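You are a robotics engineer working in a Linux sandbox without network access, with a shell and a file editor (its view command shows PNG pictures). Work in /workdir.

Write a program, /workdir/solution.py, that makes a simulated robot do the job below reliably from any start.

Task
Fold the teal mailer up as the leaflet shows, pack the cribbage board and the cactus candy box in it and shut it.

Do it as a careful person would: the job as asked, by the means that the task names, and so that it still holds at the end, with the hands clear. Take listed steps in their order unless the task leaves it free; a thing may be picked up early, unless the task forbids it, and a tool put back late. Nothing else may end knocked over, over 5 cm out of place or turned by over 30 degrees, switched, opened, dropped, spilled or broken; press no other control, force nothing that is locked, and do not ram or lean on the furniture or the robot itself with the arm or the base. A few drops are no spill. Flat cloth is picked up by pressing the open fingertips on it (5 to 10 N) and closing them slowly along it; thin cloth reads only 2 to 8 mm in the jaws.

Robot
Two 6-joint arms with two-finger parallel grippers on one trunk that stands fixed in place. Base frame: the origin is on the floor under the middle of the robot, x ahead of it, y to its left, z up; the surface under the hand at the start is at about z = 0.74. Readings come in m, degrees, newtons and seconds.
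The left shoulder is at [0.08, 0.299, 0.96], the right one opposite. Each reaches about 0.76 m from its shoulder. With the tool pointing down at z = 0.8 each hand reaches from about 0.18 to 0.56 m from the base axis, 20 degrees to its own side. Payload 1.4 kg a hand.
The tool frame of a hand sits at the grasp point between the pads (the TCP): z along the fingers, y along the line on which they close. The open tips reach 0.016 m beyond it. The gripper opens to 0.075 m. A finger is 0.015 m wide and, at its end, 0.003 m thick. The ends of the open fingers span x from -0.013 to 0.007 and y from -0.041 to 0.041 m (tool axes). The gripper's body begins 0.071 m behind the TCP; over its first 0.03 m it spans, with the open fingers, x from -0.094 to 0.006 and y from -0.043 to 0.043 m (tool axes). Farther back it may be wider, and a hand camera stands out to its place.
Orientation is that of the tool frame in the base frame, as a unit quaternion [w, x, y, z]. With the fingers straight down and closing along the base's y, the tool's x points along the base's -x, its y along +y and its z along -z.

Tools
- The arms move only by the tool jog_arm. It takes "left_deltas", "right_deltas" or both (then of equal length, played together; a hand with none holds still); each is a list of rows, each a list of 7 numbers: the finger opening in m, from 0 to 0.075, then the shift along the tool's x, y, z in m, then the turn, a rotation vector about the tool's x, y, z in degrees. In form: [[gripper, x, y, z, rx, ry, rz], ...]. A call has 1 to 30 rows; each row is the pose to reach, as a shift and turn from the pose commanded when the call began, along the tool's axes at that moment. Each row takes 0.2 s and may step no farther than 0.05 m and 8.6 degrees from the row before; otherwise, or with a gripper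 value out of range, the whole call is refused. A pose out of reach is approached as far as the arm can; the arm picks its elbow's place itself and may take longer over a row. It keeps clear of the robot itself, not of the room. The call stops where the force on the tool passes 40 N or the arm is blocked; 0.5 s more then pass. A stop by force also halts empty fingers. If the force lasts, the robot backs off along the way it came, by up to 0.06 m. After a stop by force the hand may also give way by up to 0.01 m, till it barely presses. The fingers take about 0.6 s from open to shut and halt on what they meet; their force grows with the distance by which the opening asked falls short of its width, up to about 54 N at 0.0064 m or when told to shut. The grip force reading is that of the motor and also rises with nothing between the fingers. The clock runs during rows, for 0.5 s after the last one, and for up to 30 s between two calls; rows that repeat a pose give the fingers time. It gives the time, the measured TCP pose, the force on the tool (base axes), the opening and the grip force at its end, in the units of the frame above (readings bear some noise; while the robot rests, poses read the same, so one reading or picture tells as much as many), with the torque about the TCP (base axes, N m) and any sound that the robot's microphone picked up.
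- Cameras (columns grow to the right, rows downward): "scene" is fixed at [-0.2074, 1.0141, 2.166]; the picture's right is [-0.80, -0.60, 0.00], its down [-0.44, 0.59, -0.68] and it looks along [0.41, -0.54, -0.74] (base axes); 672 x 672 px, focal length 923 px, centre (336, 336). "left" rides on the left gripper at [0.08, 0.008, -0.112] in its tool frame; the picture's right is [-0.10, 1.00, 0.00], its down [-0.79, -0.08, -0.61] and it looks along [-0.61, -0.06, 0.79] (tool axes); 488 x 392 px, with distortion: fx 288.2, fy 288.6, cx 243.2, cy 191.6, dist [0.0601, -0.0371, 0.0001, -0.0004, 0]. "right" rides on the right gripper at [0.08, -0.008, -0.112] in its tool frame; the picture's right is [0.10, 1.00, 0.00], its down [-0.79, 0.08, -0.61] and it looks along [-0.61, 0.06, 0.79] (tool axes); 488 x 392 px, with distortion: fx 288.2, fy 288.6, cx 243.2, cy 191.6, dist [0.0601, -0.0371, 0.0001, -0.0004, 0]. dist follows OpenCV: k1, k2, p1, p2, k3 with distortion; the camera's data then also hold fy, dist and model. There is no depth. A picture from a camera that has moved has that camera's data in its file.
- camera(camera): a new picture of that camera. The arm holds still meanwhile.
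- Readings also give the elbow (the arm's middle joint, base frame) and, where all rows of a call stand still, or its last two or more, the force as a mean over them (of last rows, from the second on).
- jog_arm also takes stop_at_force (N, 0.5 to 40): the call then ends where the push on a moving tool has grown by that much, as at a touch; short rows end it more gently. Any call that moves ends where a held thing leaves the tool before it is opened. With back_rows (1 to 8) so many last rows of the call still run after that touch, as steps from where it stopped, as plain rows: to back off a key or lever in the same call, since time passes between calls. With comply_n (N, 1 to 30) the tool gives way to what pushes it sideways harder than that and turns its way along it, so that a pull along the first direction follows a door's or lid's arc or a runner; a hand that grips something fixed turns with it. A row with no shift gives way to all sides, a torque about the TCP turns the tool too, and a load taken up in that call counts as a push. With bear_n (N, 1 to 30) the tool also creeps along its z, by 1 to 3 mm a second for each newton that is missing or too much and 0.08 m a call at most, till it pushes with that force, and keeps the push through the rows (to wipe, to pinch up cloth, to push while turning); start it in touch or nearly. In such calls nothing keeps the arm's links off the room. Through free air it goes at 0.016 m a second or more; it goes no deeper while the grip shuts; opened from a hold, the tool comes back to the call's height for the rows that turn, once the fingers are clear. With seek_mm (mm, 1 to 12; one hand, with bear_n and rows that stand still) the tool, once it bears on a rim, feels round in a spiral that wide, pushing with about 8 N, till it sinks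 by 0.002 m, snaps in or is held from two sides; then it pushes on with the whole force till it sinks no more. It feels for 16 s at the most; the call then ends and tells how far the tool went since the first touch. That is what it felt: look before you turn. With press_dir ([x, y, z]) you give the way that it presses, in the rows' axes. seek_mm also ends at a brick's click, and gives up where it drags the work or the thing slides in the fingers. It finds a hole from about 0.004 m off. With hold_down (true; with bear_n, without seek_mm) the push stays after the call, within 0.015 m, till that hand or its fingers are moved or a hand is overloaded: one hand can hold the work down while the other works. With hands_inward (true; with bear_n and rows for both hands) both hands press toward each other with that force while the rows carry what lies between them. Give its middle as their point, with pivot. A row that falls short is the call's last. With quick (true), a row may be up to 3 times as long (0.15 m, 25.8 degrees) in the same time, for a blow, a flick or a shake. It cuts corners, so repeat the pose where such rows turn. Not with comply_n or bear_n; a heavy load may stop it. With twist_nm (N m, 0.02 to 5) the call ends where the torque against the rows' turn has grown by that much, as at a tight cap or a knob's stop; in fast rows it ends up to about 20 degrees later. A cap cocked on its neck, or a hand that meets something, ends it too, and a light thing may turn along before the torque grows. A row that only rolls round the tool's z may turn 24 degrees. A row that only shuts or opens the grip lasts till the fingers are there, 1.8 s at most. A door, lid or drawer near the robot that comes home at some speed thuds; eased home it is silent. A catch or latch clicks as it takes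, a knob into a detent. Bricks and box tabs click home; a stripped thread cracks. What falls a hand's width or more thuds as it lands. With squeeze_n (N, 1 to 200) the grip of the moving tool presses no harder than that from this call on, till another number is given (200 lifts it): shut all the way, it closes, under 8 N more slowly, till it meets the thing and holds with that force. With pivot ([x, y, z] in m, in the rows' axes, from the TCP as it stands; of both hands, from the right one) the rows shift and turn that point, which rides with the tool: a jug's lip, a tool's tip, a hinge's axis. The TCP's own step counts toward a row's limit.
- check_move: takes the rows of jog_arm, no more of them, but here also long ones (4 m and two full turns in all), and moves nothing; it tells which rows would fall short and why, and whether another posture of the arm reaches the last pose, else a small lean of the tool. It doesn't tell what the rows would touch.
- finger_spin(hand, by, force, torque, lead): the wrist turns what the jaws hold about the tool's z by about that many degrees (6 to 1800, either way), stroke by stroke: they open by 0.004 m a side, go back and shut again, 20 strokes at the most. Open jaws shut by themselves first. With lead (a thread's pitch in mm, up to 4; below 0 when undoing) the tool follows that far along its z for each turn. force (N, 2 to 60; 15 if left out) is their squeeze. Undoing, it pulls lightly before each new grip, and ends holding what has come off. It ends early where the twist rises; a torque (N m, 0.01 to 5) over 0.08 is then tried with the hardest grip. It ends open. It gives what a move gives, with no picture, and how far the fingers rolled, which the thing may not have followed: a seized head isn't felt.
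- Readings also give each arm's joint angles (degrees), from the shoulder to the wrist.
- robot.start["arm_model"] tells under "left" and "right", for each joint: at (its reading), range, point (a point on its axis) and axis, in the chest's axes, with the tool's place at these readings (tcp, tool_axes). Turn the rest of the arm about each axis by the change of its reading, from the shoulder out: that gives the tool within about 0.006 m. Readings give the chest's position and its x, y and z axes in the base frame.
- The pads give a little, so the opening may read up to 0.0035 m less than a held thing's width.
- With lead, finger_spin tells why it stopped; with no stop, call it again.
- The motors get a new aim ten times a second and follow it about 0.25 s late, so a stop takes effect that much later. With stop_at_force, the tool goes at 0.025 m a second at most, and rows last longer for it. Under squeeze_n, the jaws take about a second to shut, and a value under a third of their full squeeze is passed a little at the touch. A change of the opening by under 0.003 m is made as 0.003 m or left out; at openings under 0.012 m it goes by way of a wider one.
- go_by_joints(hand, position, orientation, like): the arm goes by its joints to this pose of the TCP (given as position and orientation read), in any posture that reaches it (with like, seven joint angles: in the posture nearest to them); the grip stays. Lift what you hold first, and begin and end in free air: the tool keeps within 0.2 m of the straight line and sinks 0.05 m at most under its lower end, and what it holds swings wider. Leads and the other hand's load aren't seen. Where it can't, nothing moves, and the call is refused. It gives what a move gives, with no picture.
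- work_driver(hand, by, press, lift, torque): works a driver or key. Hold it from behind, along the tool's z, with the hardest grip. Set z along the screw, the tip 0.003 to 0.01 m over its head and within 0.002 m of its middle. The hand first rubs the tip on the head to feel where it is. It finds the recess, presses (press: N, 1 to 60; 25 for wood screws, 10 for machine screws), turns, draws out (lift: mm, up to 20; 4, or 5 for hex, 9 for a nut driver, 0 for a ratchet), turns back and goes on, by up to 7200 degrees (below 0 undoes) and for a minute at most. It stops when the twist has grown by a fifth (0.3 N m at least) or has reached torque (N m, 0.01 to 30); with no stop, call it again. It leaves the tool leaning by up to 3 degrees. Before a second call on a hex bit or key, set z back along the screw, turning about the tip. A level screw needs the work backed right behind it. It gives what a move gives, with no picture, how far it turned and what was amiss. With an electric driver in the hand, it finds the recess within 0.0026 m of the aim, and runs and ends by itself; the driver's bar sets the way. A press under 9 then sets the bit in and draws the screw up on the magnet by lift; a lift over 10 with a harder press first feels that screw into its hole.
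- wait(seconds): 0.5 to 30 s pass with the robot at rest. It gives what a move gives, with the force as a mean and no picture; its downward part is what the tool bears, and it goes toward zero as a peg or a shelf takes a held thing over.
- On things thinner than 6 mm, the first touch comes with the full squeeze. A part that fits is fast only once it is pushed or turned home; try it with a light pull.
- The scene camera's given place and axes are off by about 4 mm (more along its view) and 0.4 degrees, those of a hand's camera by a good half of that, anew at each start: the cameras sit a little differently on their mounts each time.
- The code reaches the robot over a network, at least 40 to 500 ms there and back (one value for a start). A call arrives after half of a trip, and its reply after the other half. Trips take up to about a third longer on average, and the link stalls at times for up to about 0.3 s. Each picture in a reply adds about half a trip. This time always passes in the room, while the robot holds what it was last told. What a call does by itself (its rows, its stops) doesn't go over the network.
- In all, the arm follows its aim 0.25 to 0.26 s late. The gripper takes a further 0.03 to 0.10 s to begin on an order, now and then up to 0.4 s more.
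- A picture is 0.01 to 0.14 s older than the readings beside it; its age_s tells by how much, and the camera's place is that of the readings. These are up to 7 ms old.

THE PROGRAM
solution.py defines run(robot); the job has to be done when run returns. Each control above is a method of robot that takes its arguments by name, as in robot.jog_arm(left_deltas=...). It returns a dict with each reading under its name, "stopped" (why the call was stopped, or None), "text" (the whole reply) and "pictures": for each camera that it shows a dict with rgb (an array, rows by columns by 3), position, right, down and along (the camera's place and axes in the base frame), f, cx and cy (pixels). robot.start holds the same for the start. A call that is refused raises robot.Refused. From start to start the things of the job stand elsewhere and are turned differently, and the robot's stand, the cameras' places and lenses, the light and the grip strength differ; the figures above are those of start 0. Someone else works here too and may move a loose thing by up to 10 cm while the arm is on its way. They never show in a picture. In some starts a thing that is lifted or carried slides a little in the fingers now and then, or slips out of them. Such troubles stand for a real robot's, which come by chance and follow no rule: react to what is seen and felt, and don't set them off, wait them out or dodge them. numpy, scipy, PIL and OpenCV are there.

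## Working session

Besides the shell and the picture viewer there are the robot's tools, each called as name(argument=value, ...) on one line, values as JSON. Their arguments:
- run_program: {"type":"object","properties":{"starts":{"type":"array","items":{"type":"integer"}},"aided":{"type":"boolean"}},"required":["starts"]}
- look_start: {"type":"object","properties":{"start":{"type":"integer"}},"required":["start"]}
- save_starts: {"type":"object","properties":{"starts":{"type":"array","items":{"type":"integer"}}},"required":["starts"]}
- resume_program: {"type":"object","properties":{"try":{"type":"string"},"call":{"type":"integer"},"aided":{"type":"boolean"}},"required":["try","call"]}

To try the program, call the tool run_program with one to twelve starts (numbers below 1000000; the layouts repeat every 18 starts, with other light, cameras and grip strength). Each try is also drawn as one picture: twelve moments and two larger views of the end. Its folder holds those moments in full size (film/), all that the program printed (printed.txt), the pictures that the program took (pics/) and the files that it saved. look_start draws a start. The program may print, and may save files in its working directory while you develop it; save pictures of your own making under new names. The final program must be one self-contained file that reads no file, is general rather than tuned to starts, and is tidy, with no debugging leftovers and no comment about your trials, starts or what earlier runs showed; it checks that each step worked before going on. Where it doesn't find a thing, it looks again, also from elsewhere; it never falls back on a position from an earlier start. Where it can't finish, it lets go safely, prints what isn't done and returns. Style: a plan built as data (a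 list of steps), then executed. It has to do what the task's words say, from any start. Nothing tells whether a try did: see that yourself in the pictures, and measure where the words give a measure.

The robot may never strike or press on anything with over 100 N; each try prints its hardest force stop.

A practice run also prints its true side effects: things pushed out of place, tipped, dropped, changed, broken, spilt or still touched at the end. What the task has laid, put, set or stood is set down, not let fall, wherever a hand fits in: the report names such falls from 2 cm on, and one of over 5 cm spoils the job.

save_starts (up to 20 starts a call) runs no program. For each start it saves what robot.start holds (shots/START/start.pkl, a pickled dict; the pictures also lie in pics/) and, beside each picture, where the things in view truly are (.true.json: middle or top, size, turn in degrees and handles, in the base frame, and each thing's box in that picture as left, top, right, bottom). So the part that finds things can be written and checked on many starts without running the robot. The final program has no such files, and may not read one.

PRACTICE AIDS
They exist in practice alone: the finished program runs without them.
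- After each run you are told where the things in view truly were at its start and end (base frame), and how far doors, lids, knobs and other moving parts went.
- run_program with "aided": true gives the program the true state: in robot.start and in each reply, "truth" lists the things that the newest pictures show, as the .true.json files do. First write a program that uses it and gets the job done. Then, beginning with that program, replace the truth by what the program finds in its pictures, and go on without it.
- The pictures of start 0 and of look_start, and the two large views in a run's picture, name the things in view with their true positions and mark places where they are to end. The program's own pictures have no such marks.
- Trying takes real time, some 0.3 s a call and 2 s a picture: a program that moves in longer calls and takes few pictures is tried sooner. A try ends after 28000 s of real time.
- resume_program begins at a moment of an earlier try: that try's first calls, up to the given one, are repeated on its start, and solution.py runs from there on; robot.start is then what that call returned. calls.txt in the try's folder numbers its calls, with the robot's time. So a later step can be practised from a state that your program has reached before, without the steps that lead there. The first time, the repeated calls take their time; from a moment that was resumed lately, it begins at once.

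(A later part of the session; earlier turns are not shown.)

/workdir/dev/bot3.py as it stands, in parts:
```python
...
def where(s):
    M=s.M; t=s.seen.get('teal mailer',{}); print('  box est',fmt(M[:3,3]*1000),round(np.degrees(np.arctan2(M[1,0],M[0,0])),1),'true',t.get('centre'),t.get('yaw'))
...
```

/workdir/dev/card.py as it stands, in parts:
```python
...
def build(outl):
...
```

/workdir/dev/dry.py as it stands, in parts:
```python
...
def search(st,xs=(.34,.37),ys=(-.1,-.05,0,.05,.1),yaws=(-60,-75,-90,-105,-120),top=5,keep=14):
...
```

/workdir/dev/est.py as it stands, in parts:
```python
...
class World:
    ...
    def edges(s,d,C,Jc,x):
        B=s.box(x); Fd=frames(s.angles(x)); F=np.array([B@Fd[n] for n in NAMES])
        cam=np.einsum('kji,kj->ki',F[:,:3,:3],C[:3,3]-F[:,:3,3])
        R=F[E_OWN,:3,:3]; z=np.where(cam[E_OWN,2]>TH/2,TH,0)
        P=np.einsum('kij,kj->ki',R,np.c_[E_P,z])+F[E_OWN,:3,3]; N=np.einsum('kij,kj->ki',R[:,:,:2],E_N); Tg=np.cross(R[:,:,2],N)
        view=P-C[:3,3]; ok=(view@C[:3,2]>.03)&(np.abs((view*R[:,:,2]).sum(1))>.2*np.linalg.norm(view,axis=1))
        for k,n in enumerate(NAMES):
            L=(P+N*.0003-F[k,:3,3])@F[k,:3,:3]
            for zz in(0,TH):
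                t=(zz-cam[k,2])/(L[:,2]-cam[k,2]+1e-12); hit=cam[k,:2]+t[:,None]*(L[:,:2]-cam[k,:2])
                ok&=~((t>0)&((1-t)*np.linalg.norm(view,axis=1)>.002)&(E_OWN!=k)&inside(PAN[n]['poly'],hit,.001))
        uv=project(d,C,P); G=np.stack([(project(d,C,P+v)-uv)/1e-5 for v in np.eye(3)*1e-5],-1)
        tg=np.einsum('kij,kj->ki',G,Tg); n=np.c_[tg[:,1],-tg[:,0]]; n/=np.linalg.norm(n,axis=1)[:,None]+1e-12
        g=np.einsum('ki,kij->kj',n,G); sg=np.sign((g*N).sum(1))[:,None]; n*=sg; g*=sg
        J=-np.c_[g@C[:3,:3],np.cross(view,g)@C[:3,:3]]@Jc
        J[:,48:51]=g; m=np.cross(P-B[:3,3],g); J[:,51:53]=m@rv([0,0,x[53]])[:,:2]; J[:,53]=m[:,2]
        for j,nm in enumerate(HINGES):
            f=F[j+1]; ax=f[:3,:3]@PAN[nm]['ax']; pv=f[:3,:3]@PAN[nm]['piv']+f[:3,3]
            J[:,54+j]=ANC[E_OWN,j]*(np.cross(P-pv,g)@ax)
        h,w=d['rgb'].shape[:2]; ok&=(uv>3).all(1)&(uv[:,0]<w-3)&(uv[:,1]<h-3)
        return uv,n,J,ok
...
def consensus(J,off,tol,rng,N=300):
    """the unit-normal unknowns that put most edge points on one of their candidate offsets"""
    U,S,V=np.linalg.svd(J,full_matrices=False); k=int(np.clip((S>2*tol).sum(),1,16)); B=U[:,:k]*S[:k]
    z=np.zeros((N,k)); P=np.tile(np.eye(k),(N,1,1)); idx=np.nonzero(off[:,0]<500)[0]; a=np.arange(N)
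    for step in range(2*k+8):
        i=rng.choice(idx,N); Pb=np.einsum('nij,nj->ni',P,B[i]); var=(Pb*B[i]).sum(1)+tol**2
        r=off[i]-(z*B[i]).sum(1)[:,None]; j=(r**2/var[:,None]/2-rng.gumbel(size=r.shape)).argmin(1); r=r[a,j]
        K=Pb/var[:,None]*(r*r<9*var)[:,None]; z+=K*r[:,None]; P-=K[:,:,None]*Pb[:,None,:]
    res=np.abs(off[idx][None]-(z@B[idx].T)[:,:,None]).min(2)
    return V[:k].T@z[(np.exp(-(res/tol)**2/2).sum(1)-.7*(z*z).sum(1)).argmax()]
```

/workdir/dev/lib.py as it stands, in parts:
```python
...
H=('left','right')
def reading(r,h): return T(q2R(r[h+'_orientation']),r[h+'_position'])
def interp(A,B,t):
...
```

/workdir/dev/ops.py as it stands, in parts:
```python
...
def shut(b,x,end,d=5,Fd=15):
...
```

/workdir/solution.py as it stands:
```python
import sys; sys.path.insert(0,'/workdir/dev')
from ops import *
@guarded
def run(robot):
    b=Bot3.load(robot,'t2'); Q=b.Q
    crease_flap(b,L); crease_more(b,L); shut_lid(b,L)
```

View /workdir/pics/m.png

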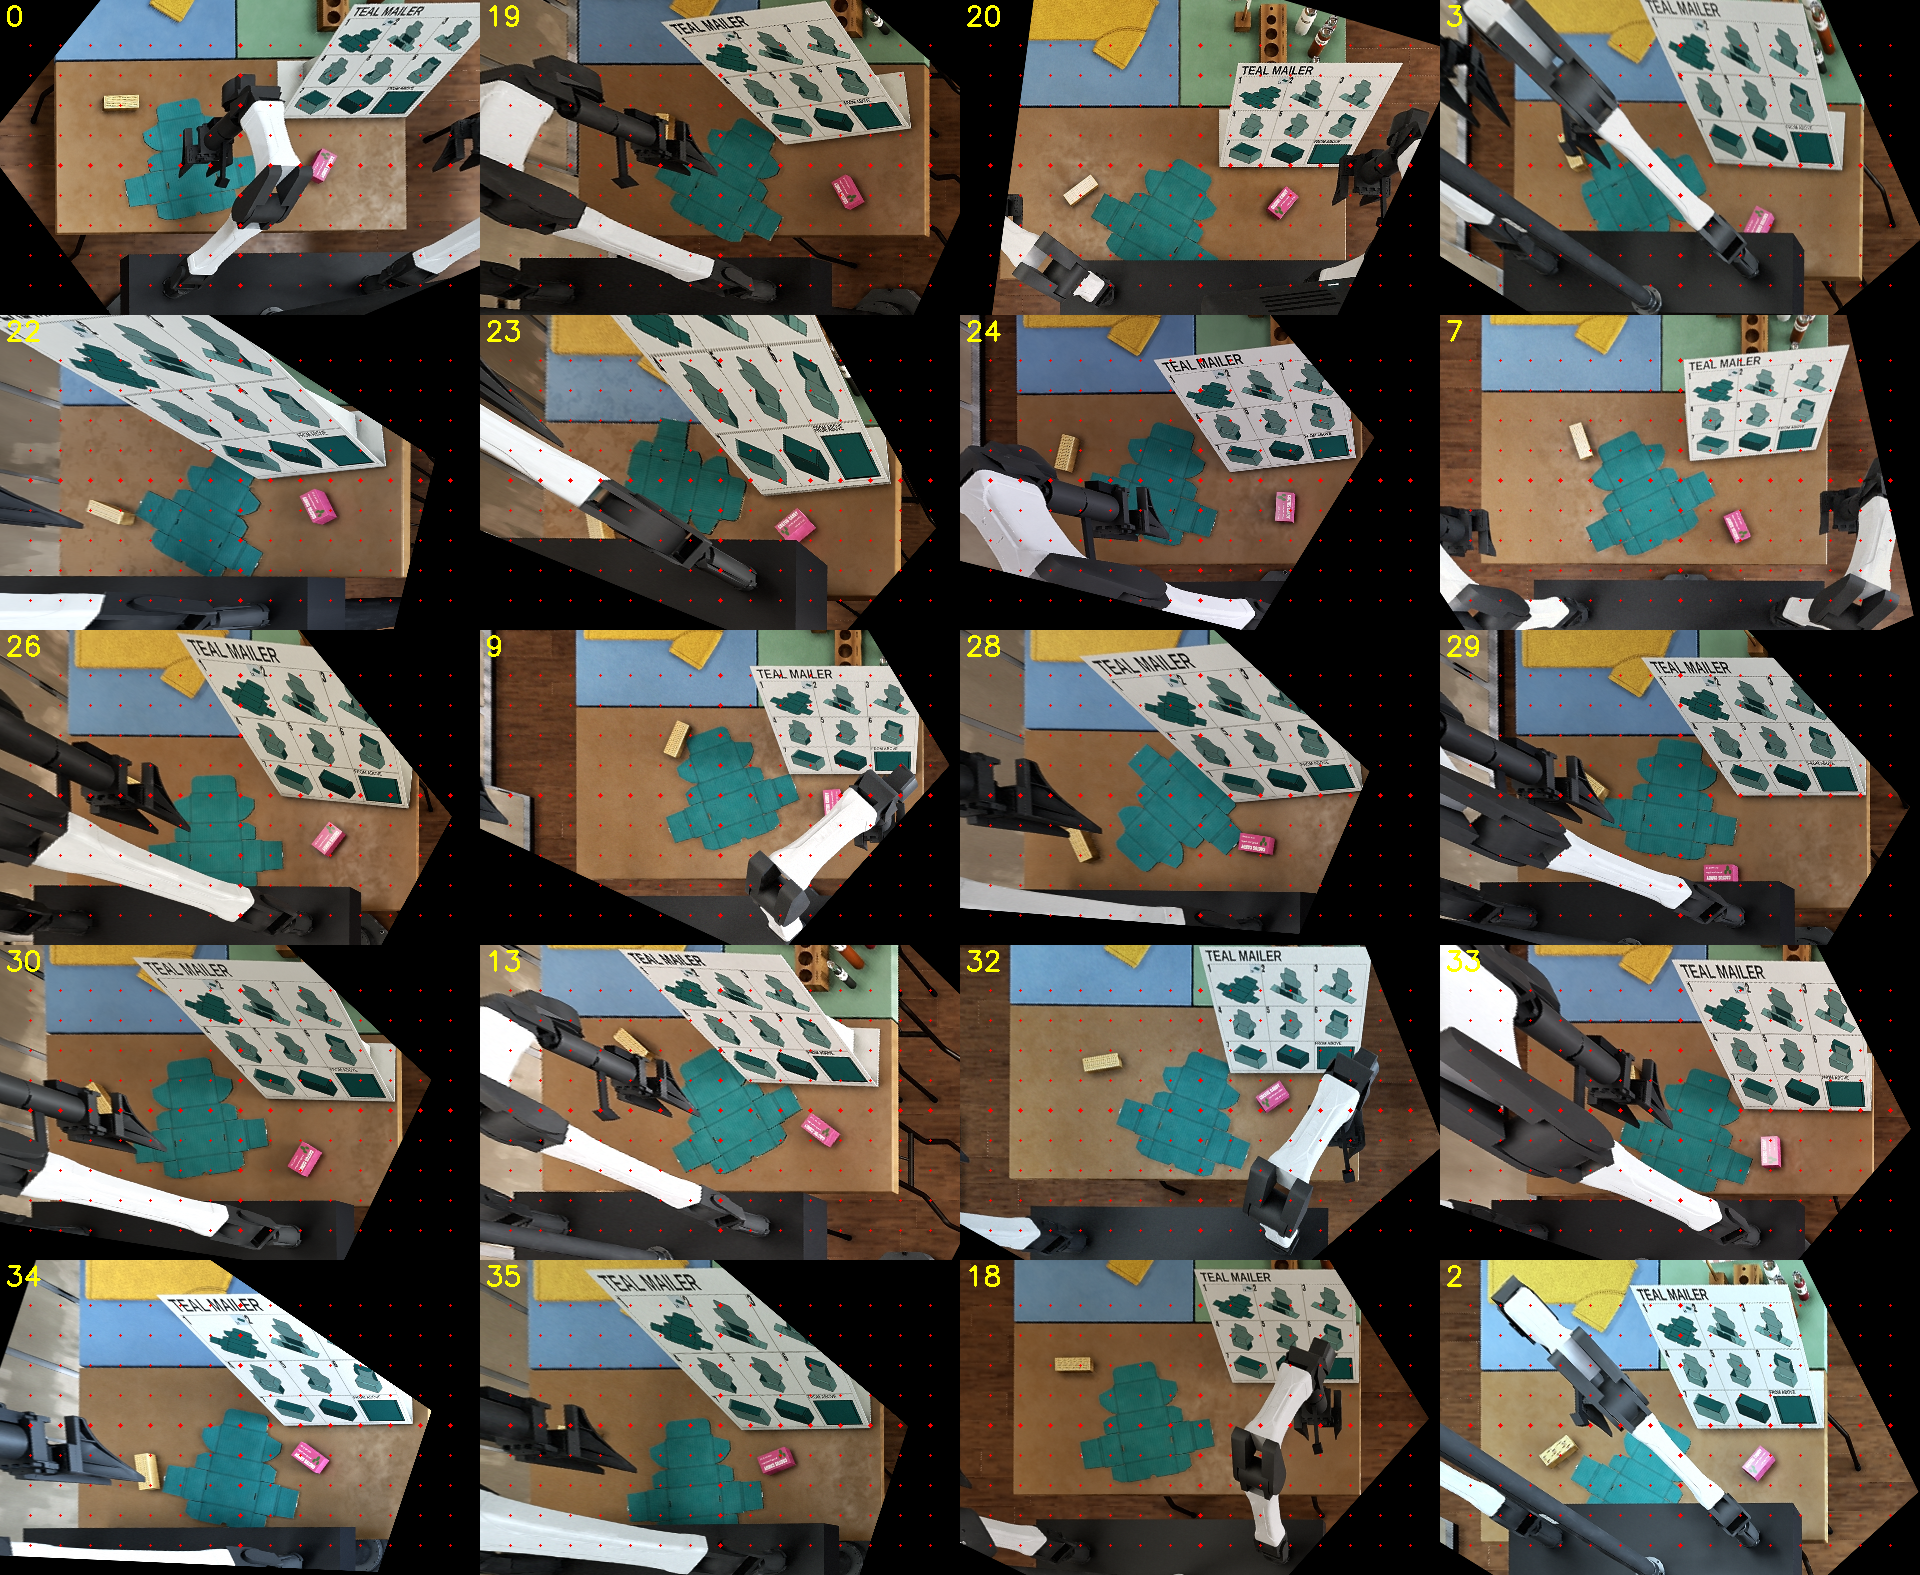

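```bash
mkdir -p /workdir/src && cd /workdir
cat > src/p1.py <<'E'
"""Folds a teal mailer, packs a cribbage board and a candy box in it and shuts it.

The job is the list PLAN at the end of the file. Each step has an action and a test of its result; a step is repeated
until the test holds. The cameras keep one estimate of the mailer's place, its crease angles and the arms' errors.

Lengths are in mm, angles in degrees (joints and the estimate: radians), forces in N. The mailer's frame has its
origin under the middle of the base, x to the right and y toward the lid; a crease is at 0 when flat and at 90 when
shut. A hand's frame is the tool frame moved to the fingertips.
"""
import re
from collections import namedtuple
from functools import lru_cache

import cv2
import numpy as np
from scipy.ndimage import map_coordinates
from scipy.optimize import minimize
from scipy.spatial.distance import cdist
from scipy.spatial.transform import Rotation


class Trouble(Exception):
    """Something did not go as planned; the step has to begin again."""


# ---------------------------------------------------------------------------------------------------------- geometry

rad = np.radians
norm = np.linalg.norm
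X, Y, Z = np.eye(3)
ROOM = np.eye(4)
TABLE = 740.0


def rot(vector):
    return cv2.Rodrigues(np.asarray(vector, float))[0]


def rotvec(matrix):
    return cv2.Rodrigues(matrix[:3, :3])[0].ravel()


def turn(axis, degrees):
    return rot(rad(degrees) * axis)


def frame(rotation=ROOM[:3, :3], point=(0, 0, 0)):
    result = ROOM.copy()
    result[:3, :3], result[:3, 3] = rotation, point
    return result


def shift(point):
    return frame(point=point)


def twist(values):
    return frame(rot(values[3:]), values[:3])


def inv(pose):
    return frame(pose[:3, :3].T, -pose[:3, :3].T @ pose[:3, 3])


def apply(pose, points):
    return np.asarray(points, float) @ pose[:3, :3].T + pose[:3, 3]


def unit(vectors):
    return vectors / (norm(vectors, axis=-1, keepdims=True) + 1e-12)


def blend(a, b, t):
    return frame(rot(t * rotvec(b @ inv(a))) @ a[:3, :3], (1 - t) * a[:3, 3] + t * b[:3, 3])


def apart(a, b):
    """Distance and angle between two poses."""
    return np.array([norm(a[:3, 3] - b[:3, 3]), np.degrees(norm(rotvec(b @ inv(a))))])


def wrap(degrees):
    return (degrees + 180) % 360 - 180


def lying(x, y, yaw, z=TABLE):
    return frame(turn(Z, yaw), (x, y, z))


def place_of(pose):
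    """x, y and yaw of a pose."""
    return np.array([pose[0, 3], pose[1, 3], np.degrees(np.arctan2(pose[1, 0], pose[0, 0]))])


def block(xs, ys, zs):
    return np.array([(x, y, z) for x in xs for y in ys for z in zs], float)


def rigid(axes):
    u, _, v = np.linalg.svd(np.array(axes, float).T)
    return u @ v


# -------------------------------------------------------------------------------------------------------- the mailer

CARD = 3.0
HALF_LENGTH, HALF_WIDTH, WALL = 88.3, 51.5, 63.1
RIM = HALF_WIDTH + WALL
Panel = namedtuple('Panel', 'parent pivot axis outline normals limits')


def blank_panels():
    """The flat blank as a tree of convex panels, each hinged on its parent."""
    panels = {}

    def add(name, parent, pivot, axis, outline):
        outline = cv2.convexHull(np.float32(outline))[:, 0].astype(float)
        sides = np.roll(outline, -1, 0) - outline
        normals = unit(np.c_[sides[:, 1], -sides[:, 0]])
        panels[name] = Panel(parent, np.r_[pivot, CARD / 2], axis, outline, normals, (outline * normals).sum(1))

    def mirrored(half, signs):
        return np.r_[half, np.array(half) * signs]

    add('base', None, (0, 0), X, mirrored([(HALF_LENGTH, -HALF_WIDTH), (HALF_LENGTH, HALF_WIDTH)], (-1, 1)))
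    add('front', 'base', (0, -HALF_WIDTH), -X, mirrored([(85.5, -RIM), (85.5, -HALF_WIDTH)], (-1, 1)))
    add('back', 'base', (0, HALF_WIDTH), X, mirrored([(85.5, HALF_WIDTH), (85.5, RIM)], (-1, 1)))
    add('lid', 'back', (0, RIM), X, mirrored([(78.1, RIM), (78.1, 214.2)], (-1, 1)))
    add('flap', 'lid', (0, 214), X, mirrored([(72.6, 214), (72.5, 252), (66.4, 265.4), (53, 271.6)], (-1, 1)))
    ear = np.array([(85, 55), (128, 55), (132.4, 58.5), (132.4, 96.8), (107, 111.4), (85, 112.4)])
    wing = np.array([(77.3, 115.6), (97.9, 123.3), (118.5, 141.5), (131.2, 159.8), (131, 189.4), (77.3, 208.2)])
    for side, name in ((-1, 'left '), (1, 'right ')):
        for part, parent, pivot, outline in (
                ('front ear', 'front', 85, ear * (1, -1)),
                ('back ear', 'back', 85, ear),
                ('outer', 'base', HALF_LENGTH, mirrored([(HALF_LENGTH, 53.3), (152.3, 53.1)], (1, -1))),
                ('top', name + 'outer', 151.3, mirrored([(151.3, 48.8), (158.1, 48.8)], (1, -1))),
                ('inner', name + 'top', 158.1, mirrored([(158.1, 48.8), (219.5, 45.9)], (1, -1))),
                ('wing', 'lid', 77.3, wing)):
            add(name + part, parent, (side * pivot, 0), -side * Y, outline * (side, 1))
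    return panels


PANELS = blank_panels()
CREASES = list(PANELS)[1:]


def panel_frame(angles, name):
    """Where a panel lies in the mailer's frame; its own coordinates are those of the flat blank."""
    panel = PANELS[name]
    if panel.parent is None:
        return ROOM
    fold = turn(panel.axis, angles.get(name, 0))
    return panel_frame(angles, panel.parent) @ frame(fold, panel.pivot - fold @ panel.pivot)


def on_panel(angles, name, x, y, z=0):
    return apply(panel_frame(angles, name), (x, y, z))


def outside(panel, points):
    """How far points of a panel's plane lie outside its outline."""
    return (points[..., :2] @ panel.normals.T - panel.limits).max(-1)


def mailer_shape(angles):
    return [apply(panel_frame(angles, name), np.insert(panel.outline, 2, CARD / 2, 1))
            for name, panel in PANELS.items()]


def rides_on(name, crease):
    return name is not None and (name == crease or rides_on(PANELS[name].parent, crease))


def outline_samples(step=4):
    """Points on the cut edges and the creases, as rows: panel, x, y, outward normal, whether it is a crease."""
    rows = []

    def walk(name, corners, hole=False):
        panel = PANELS[name]
        for a, b in zip(corners, corners[1:]):
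            normal = unit(np.array([b[1] - a[1], a[0] - b[0]]))
            count = max(1, round(norm(b - a) / step))
            for p in a + np.outer((np.arange(count) + .5) / count, b - a):
                joins = [other for other in PANELS if outside(PANELS[other], p + 1.2 * normal) < 0]
                tab_or_notch = name == 'front' and abs(p[0]) < 12 or 'inner' in name and abs(p[1]) < 11
                if hole or panel.parent in joins or not (joins or tab_or_notch):
                    rows.append([list(PANELS).index(name), *p, *normal, panel.parent in joins])

    for name, panel in PANELS.items():
        walk(name, np.r_[panel.outline, panel.outline[:1]])
    for side in (-1, 1):
        walk('base', side * np.array([(79.2, -11), (79.2, 11), (84, 11), (84, -11), (79.2, -11)]), hole=True)
    walk('front', np.array([(10 * np.cos(a), 10 * np.sin(a) - RIM) for a in rad(np.linspace(160, 20, 7))]), hole=True)
    return np.array(rows)


OUTLINE = outline_samples()
RIDES = np.array([[rides_on(name, crease) for crease in CREASES] for name in PANELS])


# ---------------------------------------------------------------------------------------------------------- the robot

TIP = shift(16 * Z)
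SHELF = block((-140, 140), (-450, 450), (845, 893))


class Arm:
    """Kinematics of one arm, up to its fingertips."""
    JOINTS = [0, 1, 3, 4, 5, 6]
    WEIGHT = np.array([1, 1, 1, 200, 200, 200])

    def __init__(self, start, name):
        model = start['arm_model'][name]
        chest = frame(rigid(start['chest axes']), 1000 * np.array(start['chest position']))
        self.zero = rad(model['at'])[self.JOINTS]
        self.low, self.high = rad(model['range'])[self.JOINTS].T
        self.points = apply(chest, 1000 * np.array(model['point'])[self.JOINTS])
        self.axes = unit(np.array(model['axis'])[self.JOINTS]) @ chest[:3, :3].T
        self.tip = chest @ frame(rigid(model['tool_axes']), 1000 * np.array(model['tcp'])) @ TIP

    def chain(self, q):
        """The fingertips' pose, and a point and the axis of each joint."""
        pose, points, axes = ROOM, [], []
        for point, axis, angle in zip(self.points, self.axes, q - self.zero):
            points.append(apply(pose, point))
            axes.append(pose[:3, :3] @ axis)
            swing = rot(axis * angle)
            pose = pose @ frame(swing, point - swing @ point)
        return pose @ self.tip, np.array(points), np.array(axes)

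    def forward(self, q):
        return self.chain(q)[0]

    def jacobian(self, q, at=(0, 0, 0)):
        pose, points, axes = self.chain(q)
        return pose, np.r_[np.cross(axes, apply(pose, at) - points).T, axes.T]

    def solve(self, goal, q=None):
        """Joint angles for a pose, and by how much they miss it."""
        if q is None:
            wrist = apply(goal, -186 * Z) - self.points[0]
            q = np.r_[np.arctan2(wrist[1], wrist[0]) * self.axes[0, 2], rad([35, 90, 50, 90, 0])]
        for _ in range(30):
            pose, jacobian = self.jacobian(q)
            error = np.r_[goal[:3, 3] - pose[:3, 3], rotvec(goal @ inv(pose))] * self.WEIGHT
            jacobian *= self.WEIGHT[:, None]
            step = np.linalg.solve(jacobian.T @ jacobian + 10 * np.eye(6), jacobian.T @ error)
            last, q = q, np.clip(q + step * min(1, .4 / (abs(step).max() + 1e-12)), self.low, self.high)
            if abs(q - last).max() < 1e-4:
                break
        return q, norm(error)

    def links(self, q):
        """Upper arm, forearm and wrist as balls: rows of x, y, z, radius."""
        _, p, axes = self.chain(q)
        up = unit(np.cross(axes[2], p[3] - p[2]))
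        motor = axes[4] * np.sign(axes[4] @ (p[4] - p[5]))
        rods = ((p[1], p[2], 45, 8), (p[2] - 50 * up, p[3], 40, 9), (p[3] - 15 * axes[3], p[3] + 15 * axes[3], 42, 2),
                (p[4] + 15 * motor, p[4] + 35 * motor, 40, 2))
        return np.concatenate([np.insert(np.linspace(a, b, count), 3, radius, 1) for a, b, radius, count in rods])


def hand_shape(side, gap):
    """Fingers, rail, body and camera as convex pieces in the hand's frame."""
    sections = ((0, -7, 3), (-25, -20, 6), (-50, -48, 13), (-72, -92, 26), (-86, -92, 26))
    pieces = [np.concatenate([block((x, 7), (way * gap / 2, way * (gap / 2 + thick)), [z]) for z, x, thick in pair])
              for way in (-1, 1) for pair in zip(sections, sections[1:])]
    ring = 32 * np.exp(1j * np.arange(8) * np.pi / 4)
    body = np.array([(p.real - 44, p.imag, z) for p in ring for z in (-100, -215)])
    y = -8 * side
    return pieces + [block((-94, 6), (-43, 43), (-87, -108)), body, block((-20, 80), (y - 5, y + 5), (-130, -140)),
                     block((66, 98), (y - 15, y + 15), (-122, -152))]


@lru_cache(None)
def hand_cloud(side, gap):
    """Points all over the hand, about 12 mm apart."""
    points = np.concatenate([(piece[:, None] * t + piece * (1 - t)).reshape(-1, 3)
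                             for t in (0, .5, .33, .17) for piece in hand_shape(side, gap)])
    return points[np.unique(np.round(points / 16), axis=0, return_index=True)[1]]


def aim(camera, lean_x=0, lean_y=0):
    """A hand's orientation: fingers down, its camera toward that azimuth, its top leaning toward +x and +y."""
    return rot(rad([-lean_y, lean_x, 0])) @ turn(Z, camera) @ np.diag([1., -1, -1])


def put(point, orientation, spot=(0, 0, 0)):
    """The hand's pose that has its `spot` at `point`."""
    return frame(orientation, point) @ shift(-np.asarray(spot, float))


def drawn_back(pose, distance):
    return pose @ shift(-distance * Z)


def corner(orientation, direction):
    """The spot of the shut fingertips that leads in a direction."""
    return np.clip(orientation.T @ direction / .15, -1, 1) * (7, 3, 0)


def touch(point, orientation, direction):
    return put(point, orientation, corner(orientation, direction))
E
cat > src/p2.py <<'E'


# ------------------------------------------------------------------------------------------------------------ pictures

class View:
    """A picture without lens distortion. `hidden` marks where the robot stands in it."""

    def __init__(self, picture):
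        self.focal = np.array([picture['f'], picture.get('fy', picture['f'])])
        self.centre = np.array([picture['cx'], picture['cy']]) - .5
        self.size = np.array(picture['rgb'].shape[1::-1])
        matrix = np.r_[np.c_[np.diag(self.focal), self.centre], [Z]]
        maps = cv2.initUndistortRectifyMap(matrix, np.array(picture.get('dist', np.zeros(5)), float), None, matrix,
                                           tuple(map(int, self.size)), cv2.CV_32FC1)
        self.rgb = cv2.remap(picture['rgb'], *maps, cv2.INTER_CUBIC, borderMode=cv2.BORDER_REPLICATE).astype(np.float32)
        self.mount = frame(rigid([picture[k] for k in ('right', 'down', 'along')]), 1000 * np.array(picture['position']))
        self.hand = self.joints = None
        self.hidden = np.zeros(self.rgb.shape[:2], bool)

    def pixels(self, local):
        return self.focal * local[..., :2] / np.maximum(local[..., 2:], 1) + self.centre

    def rays(self, pixels):
        return np.insert((np.asarray(pixels, float) - self.centre) / self.focal, 2, 1, -1)

    def on_plane(self, camera, pixels, height):
        rays = self.rays(pixels) @ camera[:3, :3].T
        return camera[:3, 3] + rays * ((height - camera[2, 3]) / np.minimum(rays[:, 2:], -1e-3))

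    def paint(self, pose, pieces, scale=1, near=15):
        """The mask of convex pieces whose frame lies at `pose` in the camera's."""
        mask = np.zeros(self.size[::-1] // scale, np.uint8)
        for piece in pieces:
            points = apply(pose, piece)
            if points[:, 2].min() < near:
                a, b = points[points[:, 2] >= near][:, None], points[points[:, 2] < near]
                if not len(a):
                    continue
                cuts = a + (b - a) * (a[..., 2:] - near) / (a[..., 2:] - b[:, 2:])
                points = np.r_[a[:, 0], cuts.reshape(-1, 3)]
            hull = cv2.convexHull((8 * ((self.pixels(points) + .5) / scale - .5)).astype(np.int32))
            cv2.fillConvexPoly(mask, hull, 1, shift=3)
        return mask

    def hide(self, camera, pieces, margin):
        mask = cv2.dilate(self.paint(inv(camera), pieces), np.ones((2 * margin + 1,) * 2, np.uint8))
        self.hidden |= mask > 0

    def from_above(self, camera, points):
        """The colours at a grid of points of the room, and which of them are in sight."""
        local = apply(inv(camera), points)
        pixels = self.pixels(local).astype(np.float32)
        free = cv2.remap(np.uint8(~self.hidden), pixels, None, cv2.INTER_NEAREST)
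        return cv2.remap(self.rgb, pixels, None, cv2.INTER_LINEAR), (free > 0) & (local[..., 2] > 30)


def tealness(rgb):
    return (rgb[..., 1:].min(-1) - rgb[..., 0]) / (rgb.max(-1) + 10)


def is_teal(rgb):
    return tealness(rgb) > .3


def fingertip_pixel(rgb, guess, reach=22):
    """The middle of the last 30 square pixels of a dark fingertip, or None if its background is not plain."""
    def share(patch, finger, ground):
        return (ground - patch) @ (ground - finger) / (norm(ground - finger) ** 2 + 1e-6)

    def grown(mask, size):
        return cv2.dilate(mask, np.ones((size, size), np.uint8))

    left, top = np.round(guess).astype(int) - reach
    window = rgb[top:top + 2 * reach + 8, left:left + 2 * reach]
    finger = np.median(window[window.max(2) <= np.percentile(window.max(2), 8)], 0)
    ground = np.median(window[:8].reshape(-1, 3), 0)
    labels = cv2.connectedComponents(np.uint8(share(window, finger, ground) > .5))[1]
    if norm(ground - finger) < 40 or not labels[-1].any():
        return None
    mask = np.uint8(labels == np.bincount(labels[-1][labels[-1] > 0]).argmax())
    rows, columns = np.nonzero(mask)
    row, column = rows[0], int(columns[rows <= rows[0] + 1].mean())
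    if not (6 <= row <= 2 * reach - 8 and 10 < column < 2 * reach - 10):
        return None
    patch, mask = (image[row - 6:row + 12, column - 10:column + 11] for image in (window, mask))
    ring, core = grown(mask, 9) > grown(mask, 5), grown(1 - mask, 3) == 0
    if core.sum() < 8:
        return None
    cover = share(patch, np.median(patch[core], 0), np.median(patch[ring], 0))
    fine = cv2.resize(cover * grown(mask, 5), None, fx=8, fy=8, interpolation=cv2.INTER_CUBIC) > .5
    end = np.argwhere(fine)[:30 * 64, ::-1]
    if cover[ring].std() > .15 or len(end) < 30 * 64:
        return None
    return (end.mean(0) + .5) / 8 - .5 + (left + column - 10, top + row - 6)


def teal_edges(view, pixels, normals, ranges):
    """For each point, up to three offsets along its normal at which teal ends; 1000 where there are fewer."""
    half = np.ceil(ranges.max()) + 4
    offsets = np.arange(-half, half + .1, .5)
    at = (pixels[:, None] + normals[:, None] * offsets[:, None]).T[::-1]
    red, green, blue = np.moveaxis(view.rgb, 2, 0)
    amount, teal, hidden = (map_coordinates(image, at, order=1, cval=np.nan).T for image in (
        np.maximum((green + blue) / 2 - red, 0), tealness(view.rgb), np.float32(view.hidden)))
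    drop = np.nan_to_num((amount[:, 4:-8] - amount[:, 8:-4]) / (np.maximum(amount[:, :-12], amount[:, 2:-10]) + 10))
    beyond = np.minimum(np.minimum(teal[:, 8:-4], teal[:, 10:-2]), teal[:, 12:])
    offsets = offsets[6:-6]
    good = (drop > .2) & (teal[:, 1:-11] > .3) & (beyond < .3) & (hidden[:, 6:-6] < .5)
    good &= (drop >= np.roll(drop, 1, 1)) & (drop > np.roll(drop, -1, 1)) & (abs(offsets) <= ranges[:, None] + .5)
    best = np.argsort(-drop * good, 1)[:, :3].clip(1, len(offsets) - 2)
    before, peak, after = (np.take_along_axis(drop, best + k, 1) for k in (-1, 0, 1))
    fraction = np.clip(.5 * (before - after) / np.minimum(before - 2 * peak + after, -1e-6), -1, 1)
    return np.where(np.take_along_axis(good, best, 1), offsets[best] + fraction / 2 + .3, 1000)


def consensus(jacobian, offsets, tolerance, random, count=300):
    """The unknowns, each of unit spread, that put most edge points on one of their offsets."""
    u, s, v = np.linalg.svd(jacobian, full_matrices=False)
    size = int(np.clip((s > 2 * tolerance).sum(), 1, 16))
    basis = u[:, :size] * s[:size]
    guesses, spreads = np.zeros((count, size)), np.tile(np.eye(size), (count, 1, 1))
    found = np.flatnonzero(offsets.min(1) < 500)
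    for _ in range(2 * size + 8):
        pick = random.choice(found, count)
        gain = np.einsum('nij,nj->ni', spreads, basis[pick])
        variance = (gain * basis[pick]).sum(1, keepdims=True) + tolerance ** 2
        error = offsets[pick] - (guesses * basis[pick]).sum(1, keepdims=True)
        choice = (error ** 2 / variance / 2 - random.gumbel(size=error.shape)).argmin(1)
        error = np.take_along_axis(error, choice[:, None], 1)
        weight = gain / variance * (error ** 2 < 9 * variance)
        guesses += weight * error
        spreads -= weight[:, :, None] * gain[:, None]
    misses = abs(offsets[found] - (guesses @ basis[found].T)[..., None]).min(2)
    scores = np.exp(-(misses / tolerance) ** 2 / 2).sum(1) - .7 * (guesses ** 2).sum(1)
    return v[:size].T @ guesses[scores.argmax()]


class Matcher:
    """Scores places of a shape by the pixels of its colour that it covers, less the other pixels that it covers."""

    def __init__(self, views, cameras, masks, shape, height=TABLE, scale=2):
        self.views, self.cameras, self.masks = views, cameras, masks
        self.shape, self.height, self.scale = shape, height, scale
        self.votes = [cv2.resize(np.float32(2 * mask - 1) * ~view.hidden, tuple(map(int, view.size // scale)),
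                                 interpolation=cv2.INTER_AREA) for view, mask in zip(views, masks)]

    def cover(self, place):
        """The score, and the number of pixels in sight, of the shape at x, y, yaw."""
        total = np.zeros(2)
        for view, camera, votes in zip(self.views, self.cameras, self.votes):
            under = votes[view.paint(inv(camera) @ lying(*place, self.height), self.shape, self.scale) > 0]
            total += under.sum(), np.count_nonzero(under)
        return total

    def seeds(self, random, count):
        """Places within the arms' range at which the colour shows."""
        points = np.concatenate([view.on_plane(camera, np.argwhere(mask & ~view.hidden)[:, ::-1], self.height + 10)
                                 for view, camera, mask in zip(self.views, self.cameras, self.masks)])
        points = points[(abs(points[:, :2] - (450, 0)) < (340, 650)).all(1)]
        if not len(points):
            return []
        return np.c_[random.choice(points[:, :2], count), random.uniform(-180, 180, count)]

    def best(self, random, places, spread, rounds=8, brood=60):
        """The best place near any of `places`, by ever finer random search."""
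        scored = [(self.cover(place)[0], *place) for place in places]
        for k in range(rounds):
            scored = sorted(scored, reverse=True)[:max(2, 12 - 2 * k)]
            trials = random.choice(np.array(scored)[:, 1:], brood) + random.normal(0, spread, (brood, 3)) * .68 ** k
            scored += [(self.cover(place)[0], *place) for place in trials]
        return np.array(max(scored)[1:])


# -------------------------------------------------------------------------------------------------------- the estimate

class Estimate:
    """Kalman filter on the arms' errors, the mailer's place, its creases and the scene camera's error.

    An arm's error is: joint offsets, a twist at the hand, a twist at the shoulder, and a twist that fades as it moves.
    """
    ARMS = {-1: slice(0, 24), 1: slice(24, 48)}
    BOX, ANGLES, SCENE = slice(48, 54), slice(54, 70), slice(70, 76)
    PLAY = np.r_[1, 1, 1, rad([.2] * 3)]

    def __init__(self):
        arm = np.r_[rad([1.5, 2, 2, 3, 3, 3]), 3, 3, 3, rad([.4, .4, 1]), 12, 12, 12, rad([.3, .7, .3]), self.PLAY]
        self.state = np.zeros(76)
        self.state[50] = TABLE
        self.cov = np.diag(np.r_[arm, arm, 5, 5, 2, rad([.1, .1, 1] + [.2] * 16), 3, 3, 6, rad([.3] * 3)] ** 2)

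    def copy(self):
        other = Estimate()
        other.state, other.cov = self.state.copy(), self.cov.copy()
        return other

    @property
    def box(self):
        values = self.state[self.BOX]
        return frame(rot(values[5] * Z) @ rot([*values[3:5], 0]), values[:3])

    @property
    def angles(self):
        return dict(zip(CREASES, np.degrees(self.state[self.ANGLES])))

    def doubt(self, crease):
        index = self.ANGLES.start + CREASES.index(crease)
        return np.degrees(np.sqrt(self.cov[index, index]))

    def expect(self, crease, angle, doubt):
        index = self.ANGLES.start + CREASES.index(crease)
        self.cov[index], self.cov[:, index] = 0, 0
        self.state[index], self.cov[index, index] = rad(angle), rad(doubt) ** 2

    def move_box(self, mm, degrees, place=None):
        """Allows for an unseen slide of the mailer, to `place` if that is given."""
        if place is not None:
            self.state[[48, 49, 53]] = *place[:2], rad(place[2])
        self.cov[[48, 49, 53], [48, 49, 53]] += mm ** 2, mm ** 2, rad(degrees) ** 2

    def move_arm(self, side, travel):
        kept = .98 * np.exp(-travel / rad(60))
        part = slice(self.ARMS[side].start + 18, self.ARMS[side].stop)
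        self.state[part] *= kept
        self.cov[part] *= kept
        self.cov[:, part] *= kept
        self.cov[part, part] += np.diag(self.PLAY ** 2 * (1 - kept ** 2))

    def fingertips(self, hand, q):
        error = self.state[self.ARMS[hand.side]]
        shoulder = shift(hand.arm.points[0])
        return (shoulder @ twist(error[12:18]) @ inv(shoulder) @ hand.arm.forward(q + error[:6])
                @ twist(error[6:12] + error[18:]))

    def camera(self, view):
        if view.hand is None:
            return view.mount @ twist(self.state[self.SCENE])
        return self.fingertips(view.hand, view.joints) @ view.mount

    def camera_jacobian(self, view):
        jacobian, back = np.zeros((6, len(self.state))), inv(self.camera(view))
        part = self.SCENE if view.hand is None else self.ARMS[view.hand.side]
        for index in range(part.start, part.stop):
            self.state[index] += 1e-5
            step = back @ self.camera(view)
            self.state[index] -= 1e-5
            jacobian[:, index] = np.r_[step[:3, 3], step[2, 1], step[0, 2], step[1, 0]] / 1e-5
        return jacobian

    def outline(self, view):
        """Where teal should end in a picture: pixels, their outward normals, and how those move with the state."""
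        camera, box, angles = self.camera(view), self.box, self.angles
        eye, owner, crease = camera[:3, 3], OUTLINE[:, 0].astype(int), OUTLINE[:, 5] > 0
        frames = np.array([box @ panel_frame(angles, name) for name in PANELS])
        axes, origins = frames[owner, :3, :3], frames[owner, :3, 3]
        facing = np.sign(((eye - origins) * axes[..., 2]).sum(1) - CARD / 2)
        points = np.einsum('kij,kj->ki', axes, np.c_[OUTLINE[:, 1:3], CARD / 2 * (1 + facing * ~crease)]) + origins
        outward = np.einsum('kij,kj->ki', axes[..., :2], OUTLINE[:, 3:5])
        across = unit(np.cross(np.cross(axes[..., 2], outward), points - eye))
        across *= np.sign((across * outward).sum(1, keepdims=True))
        points += across * CARD / 2 * crease[:, None]
        local, side = apply(inv(camera), points), across @ camera[:3, :3]
        pixels, normals = view.pixels(local), unit(side[:, :2])
        gradient = across * view.focal[0] / np.maximum(local[:, 2:] * norm(side[:, :2], axis=1, keepdims=True), 1)

        rays = points + 3 * across / norm(gradient, axis=1, keepdims=True) - eye
        behind = np.full(len(points), np.inf)
        for k, panel in enumerate(PANELS.values()):
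            start, ways = apply(inv(frames[k]), eye), rays @ frames[k, :3, :3]
            for face in (0, CARD):
                t = (face - start[2]) / (ways[:, 2] + 1e-9)
                hits = (t > 0) & (owner != k) & (outside(panel, start + t[:, None] * ways) < 0)
                behind[hits] = np.minimum(behind, (t - 1) * norm(rays, axis=1))[hits]
        cut_shows = (-CARD * facing * (gradient * axes[..., 2]).sum(1) > 1.5) & ~crease
        usable = np.isinf(behind) | cut_shows & (behind > 4)
        usable &= (local[:, 2] > 30) & (abs((unit(points - eye) * axes[..., 2]).sum(1)) > .15)
        usable &= ((pixels > 6) & (pixels < view.size - 7)).all(1)
        usable[usable] = ~view.hidden[tuple(np.round(pixels[usable]).astype(int).T[::-1])]

        points, gradient = points[usable], gradient[usable]
        wrench = np.c_[gradient @ camera[:3, :3], np.cross(points - eye, gradient) @ camera[:3, :3]]
        jacobian = -wrench @ self.camera_jacobian(view)
        jacobian[:, self.BOX] = np.c_[gradient, np.cross(points - box[:3, 3], gradient) @ box[:3, :3]]
        for k, name in enumerate(CREASES):
            pivot, axis = apply(frames[k + 1], PANELS[name].pivot), frames[k + 1, :3, :3] @ PANELS[name].axis
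            jacobian[:, self.ANGLES.start + k] = RIDES[owner[usable], k] * (np.cross(points - pivot, gradient) @ axis)
        return pixels[usable], normals[usable], jacobian

    def fitted(self, view, random):
        """The estimate after a picture, with the numbers of outline points that were found and that were due."""
        new, info, root = self.copy(), np.linalg.inv(self.cov), np.linalg.cholesky(self.cov)
        for cap in (50, 25, 10, 4, 2.5, 2):
            pixels, normals, jacobian = new.outline(view)
            if len(pixels) < 10:
                return self, 0, len(pixels)
            spread = norm(jacobian @ root, axis=1)
            if cap > 10 and 6 * spread.max() < cap:
                continue
            offsets = teal_edges(view, pixels, normals, np.clip(3.5 * spread, 2, cap))
            if (offsets.min(1) < 500).sum() < 10:
                return self, 0, len(pixels)
            home, step, tolerance = self.state - new.state, np.zeros(len(info)), max(cap / 15, .8)
            if cap >= 10:
                step = home + root @ consensus(jacobian @ root, offsets - (jacobian @ home)[:, None], tolerance, random)
            for slack in (2, 1.4, 1):
                nearest = abs(offsets - (jacobian @ step)[:, None]).argmin(1)
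                chosen = offsets[np.arange(len(offsets)), nearest]
                misses = chosen - jacobian @ step
                weights = (abs(misses) < 20) / (1 + (misses / slack / tolerance) ** 2) ** 2 / max(1, tolerance) ** 2
                normal = info + jacobian.T @ (jacobian * weights[:, None])
                step = np.linalg.solve(normal, jacobian.T @ (weights * chosen) + info @ home)
            new.state += step
        cov = np.linalg.inv(normal)
        new.cov = (cov + cov.T) / 2
        return new, int((abs(misses) < 1.2).sum()), len(pixels)
E
python3 - <<'E'
import time
src=open('/workdir/src/p1.py').read()+open('/workdir/src/p2.py').read()
t=time.time(); exec(src); print(time.time()-t, OUTLINE.shape, OUTLINE[:,5].sum(), len(hand_cloud(1,30)))
print(PANELS['left wing'].normals, outside(PANELS['base'],np.array([0,0.])))
print(aim(180), aim(0))
E
```

```text
0.7449889183044434 (957, 6) 413.0 343
[[-0.33042878  0.94383093]
 [-0.99997717  0.0067565 ]
 [-0.82154531 -0.57014323]
 [-0.66210275 -0.74941307]
 [-0.35012682 -0.9367023 ]
 [ 1.         -0.        ]] -51.49999999999971
[[-1.0000000e+00  1.2246468e-16  0.0000000e+00]
 [ 1.2246468e-16  1.0000000e+00  0.0000000e+00]
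 [ 0.0000000e+00  0.0000000e+00 -1.0000000e+00]] [[ 1.  0.  0.]
 [ 0. -1.  0.]
 [ 0.  0. -1.]]
```

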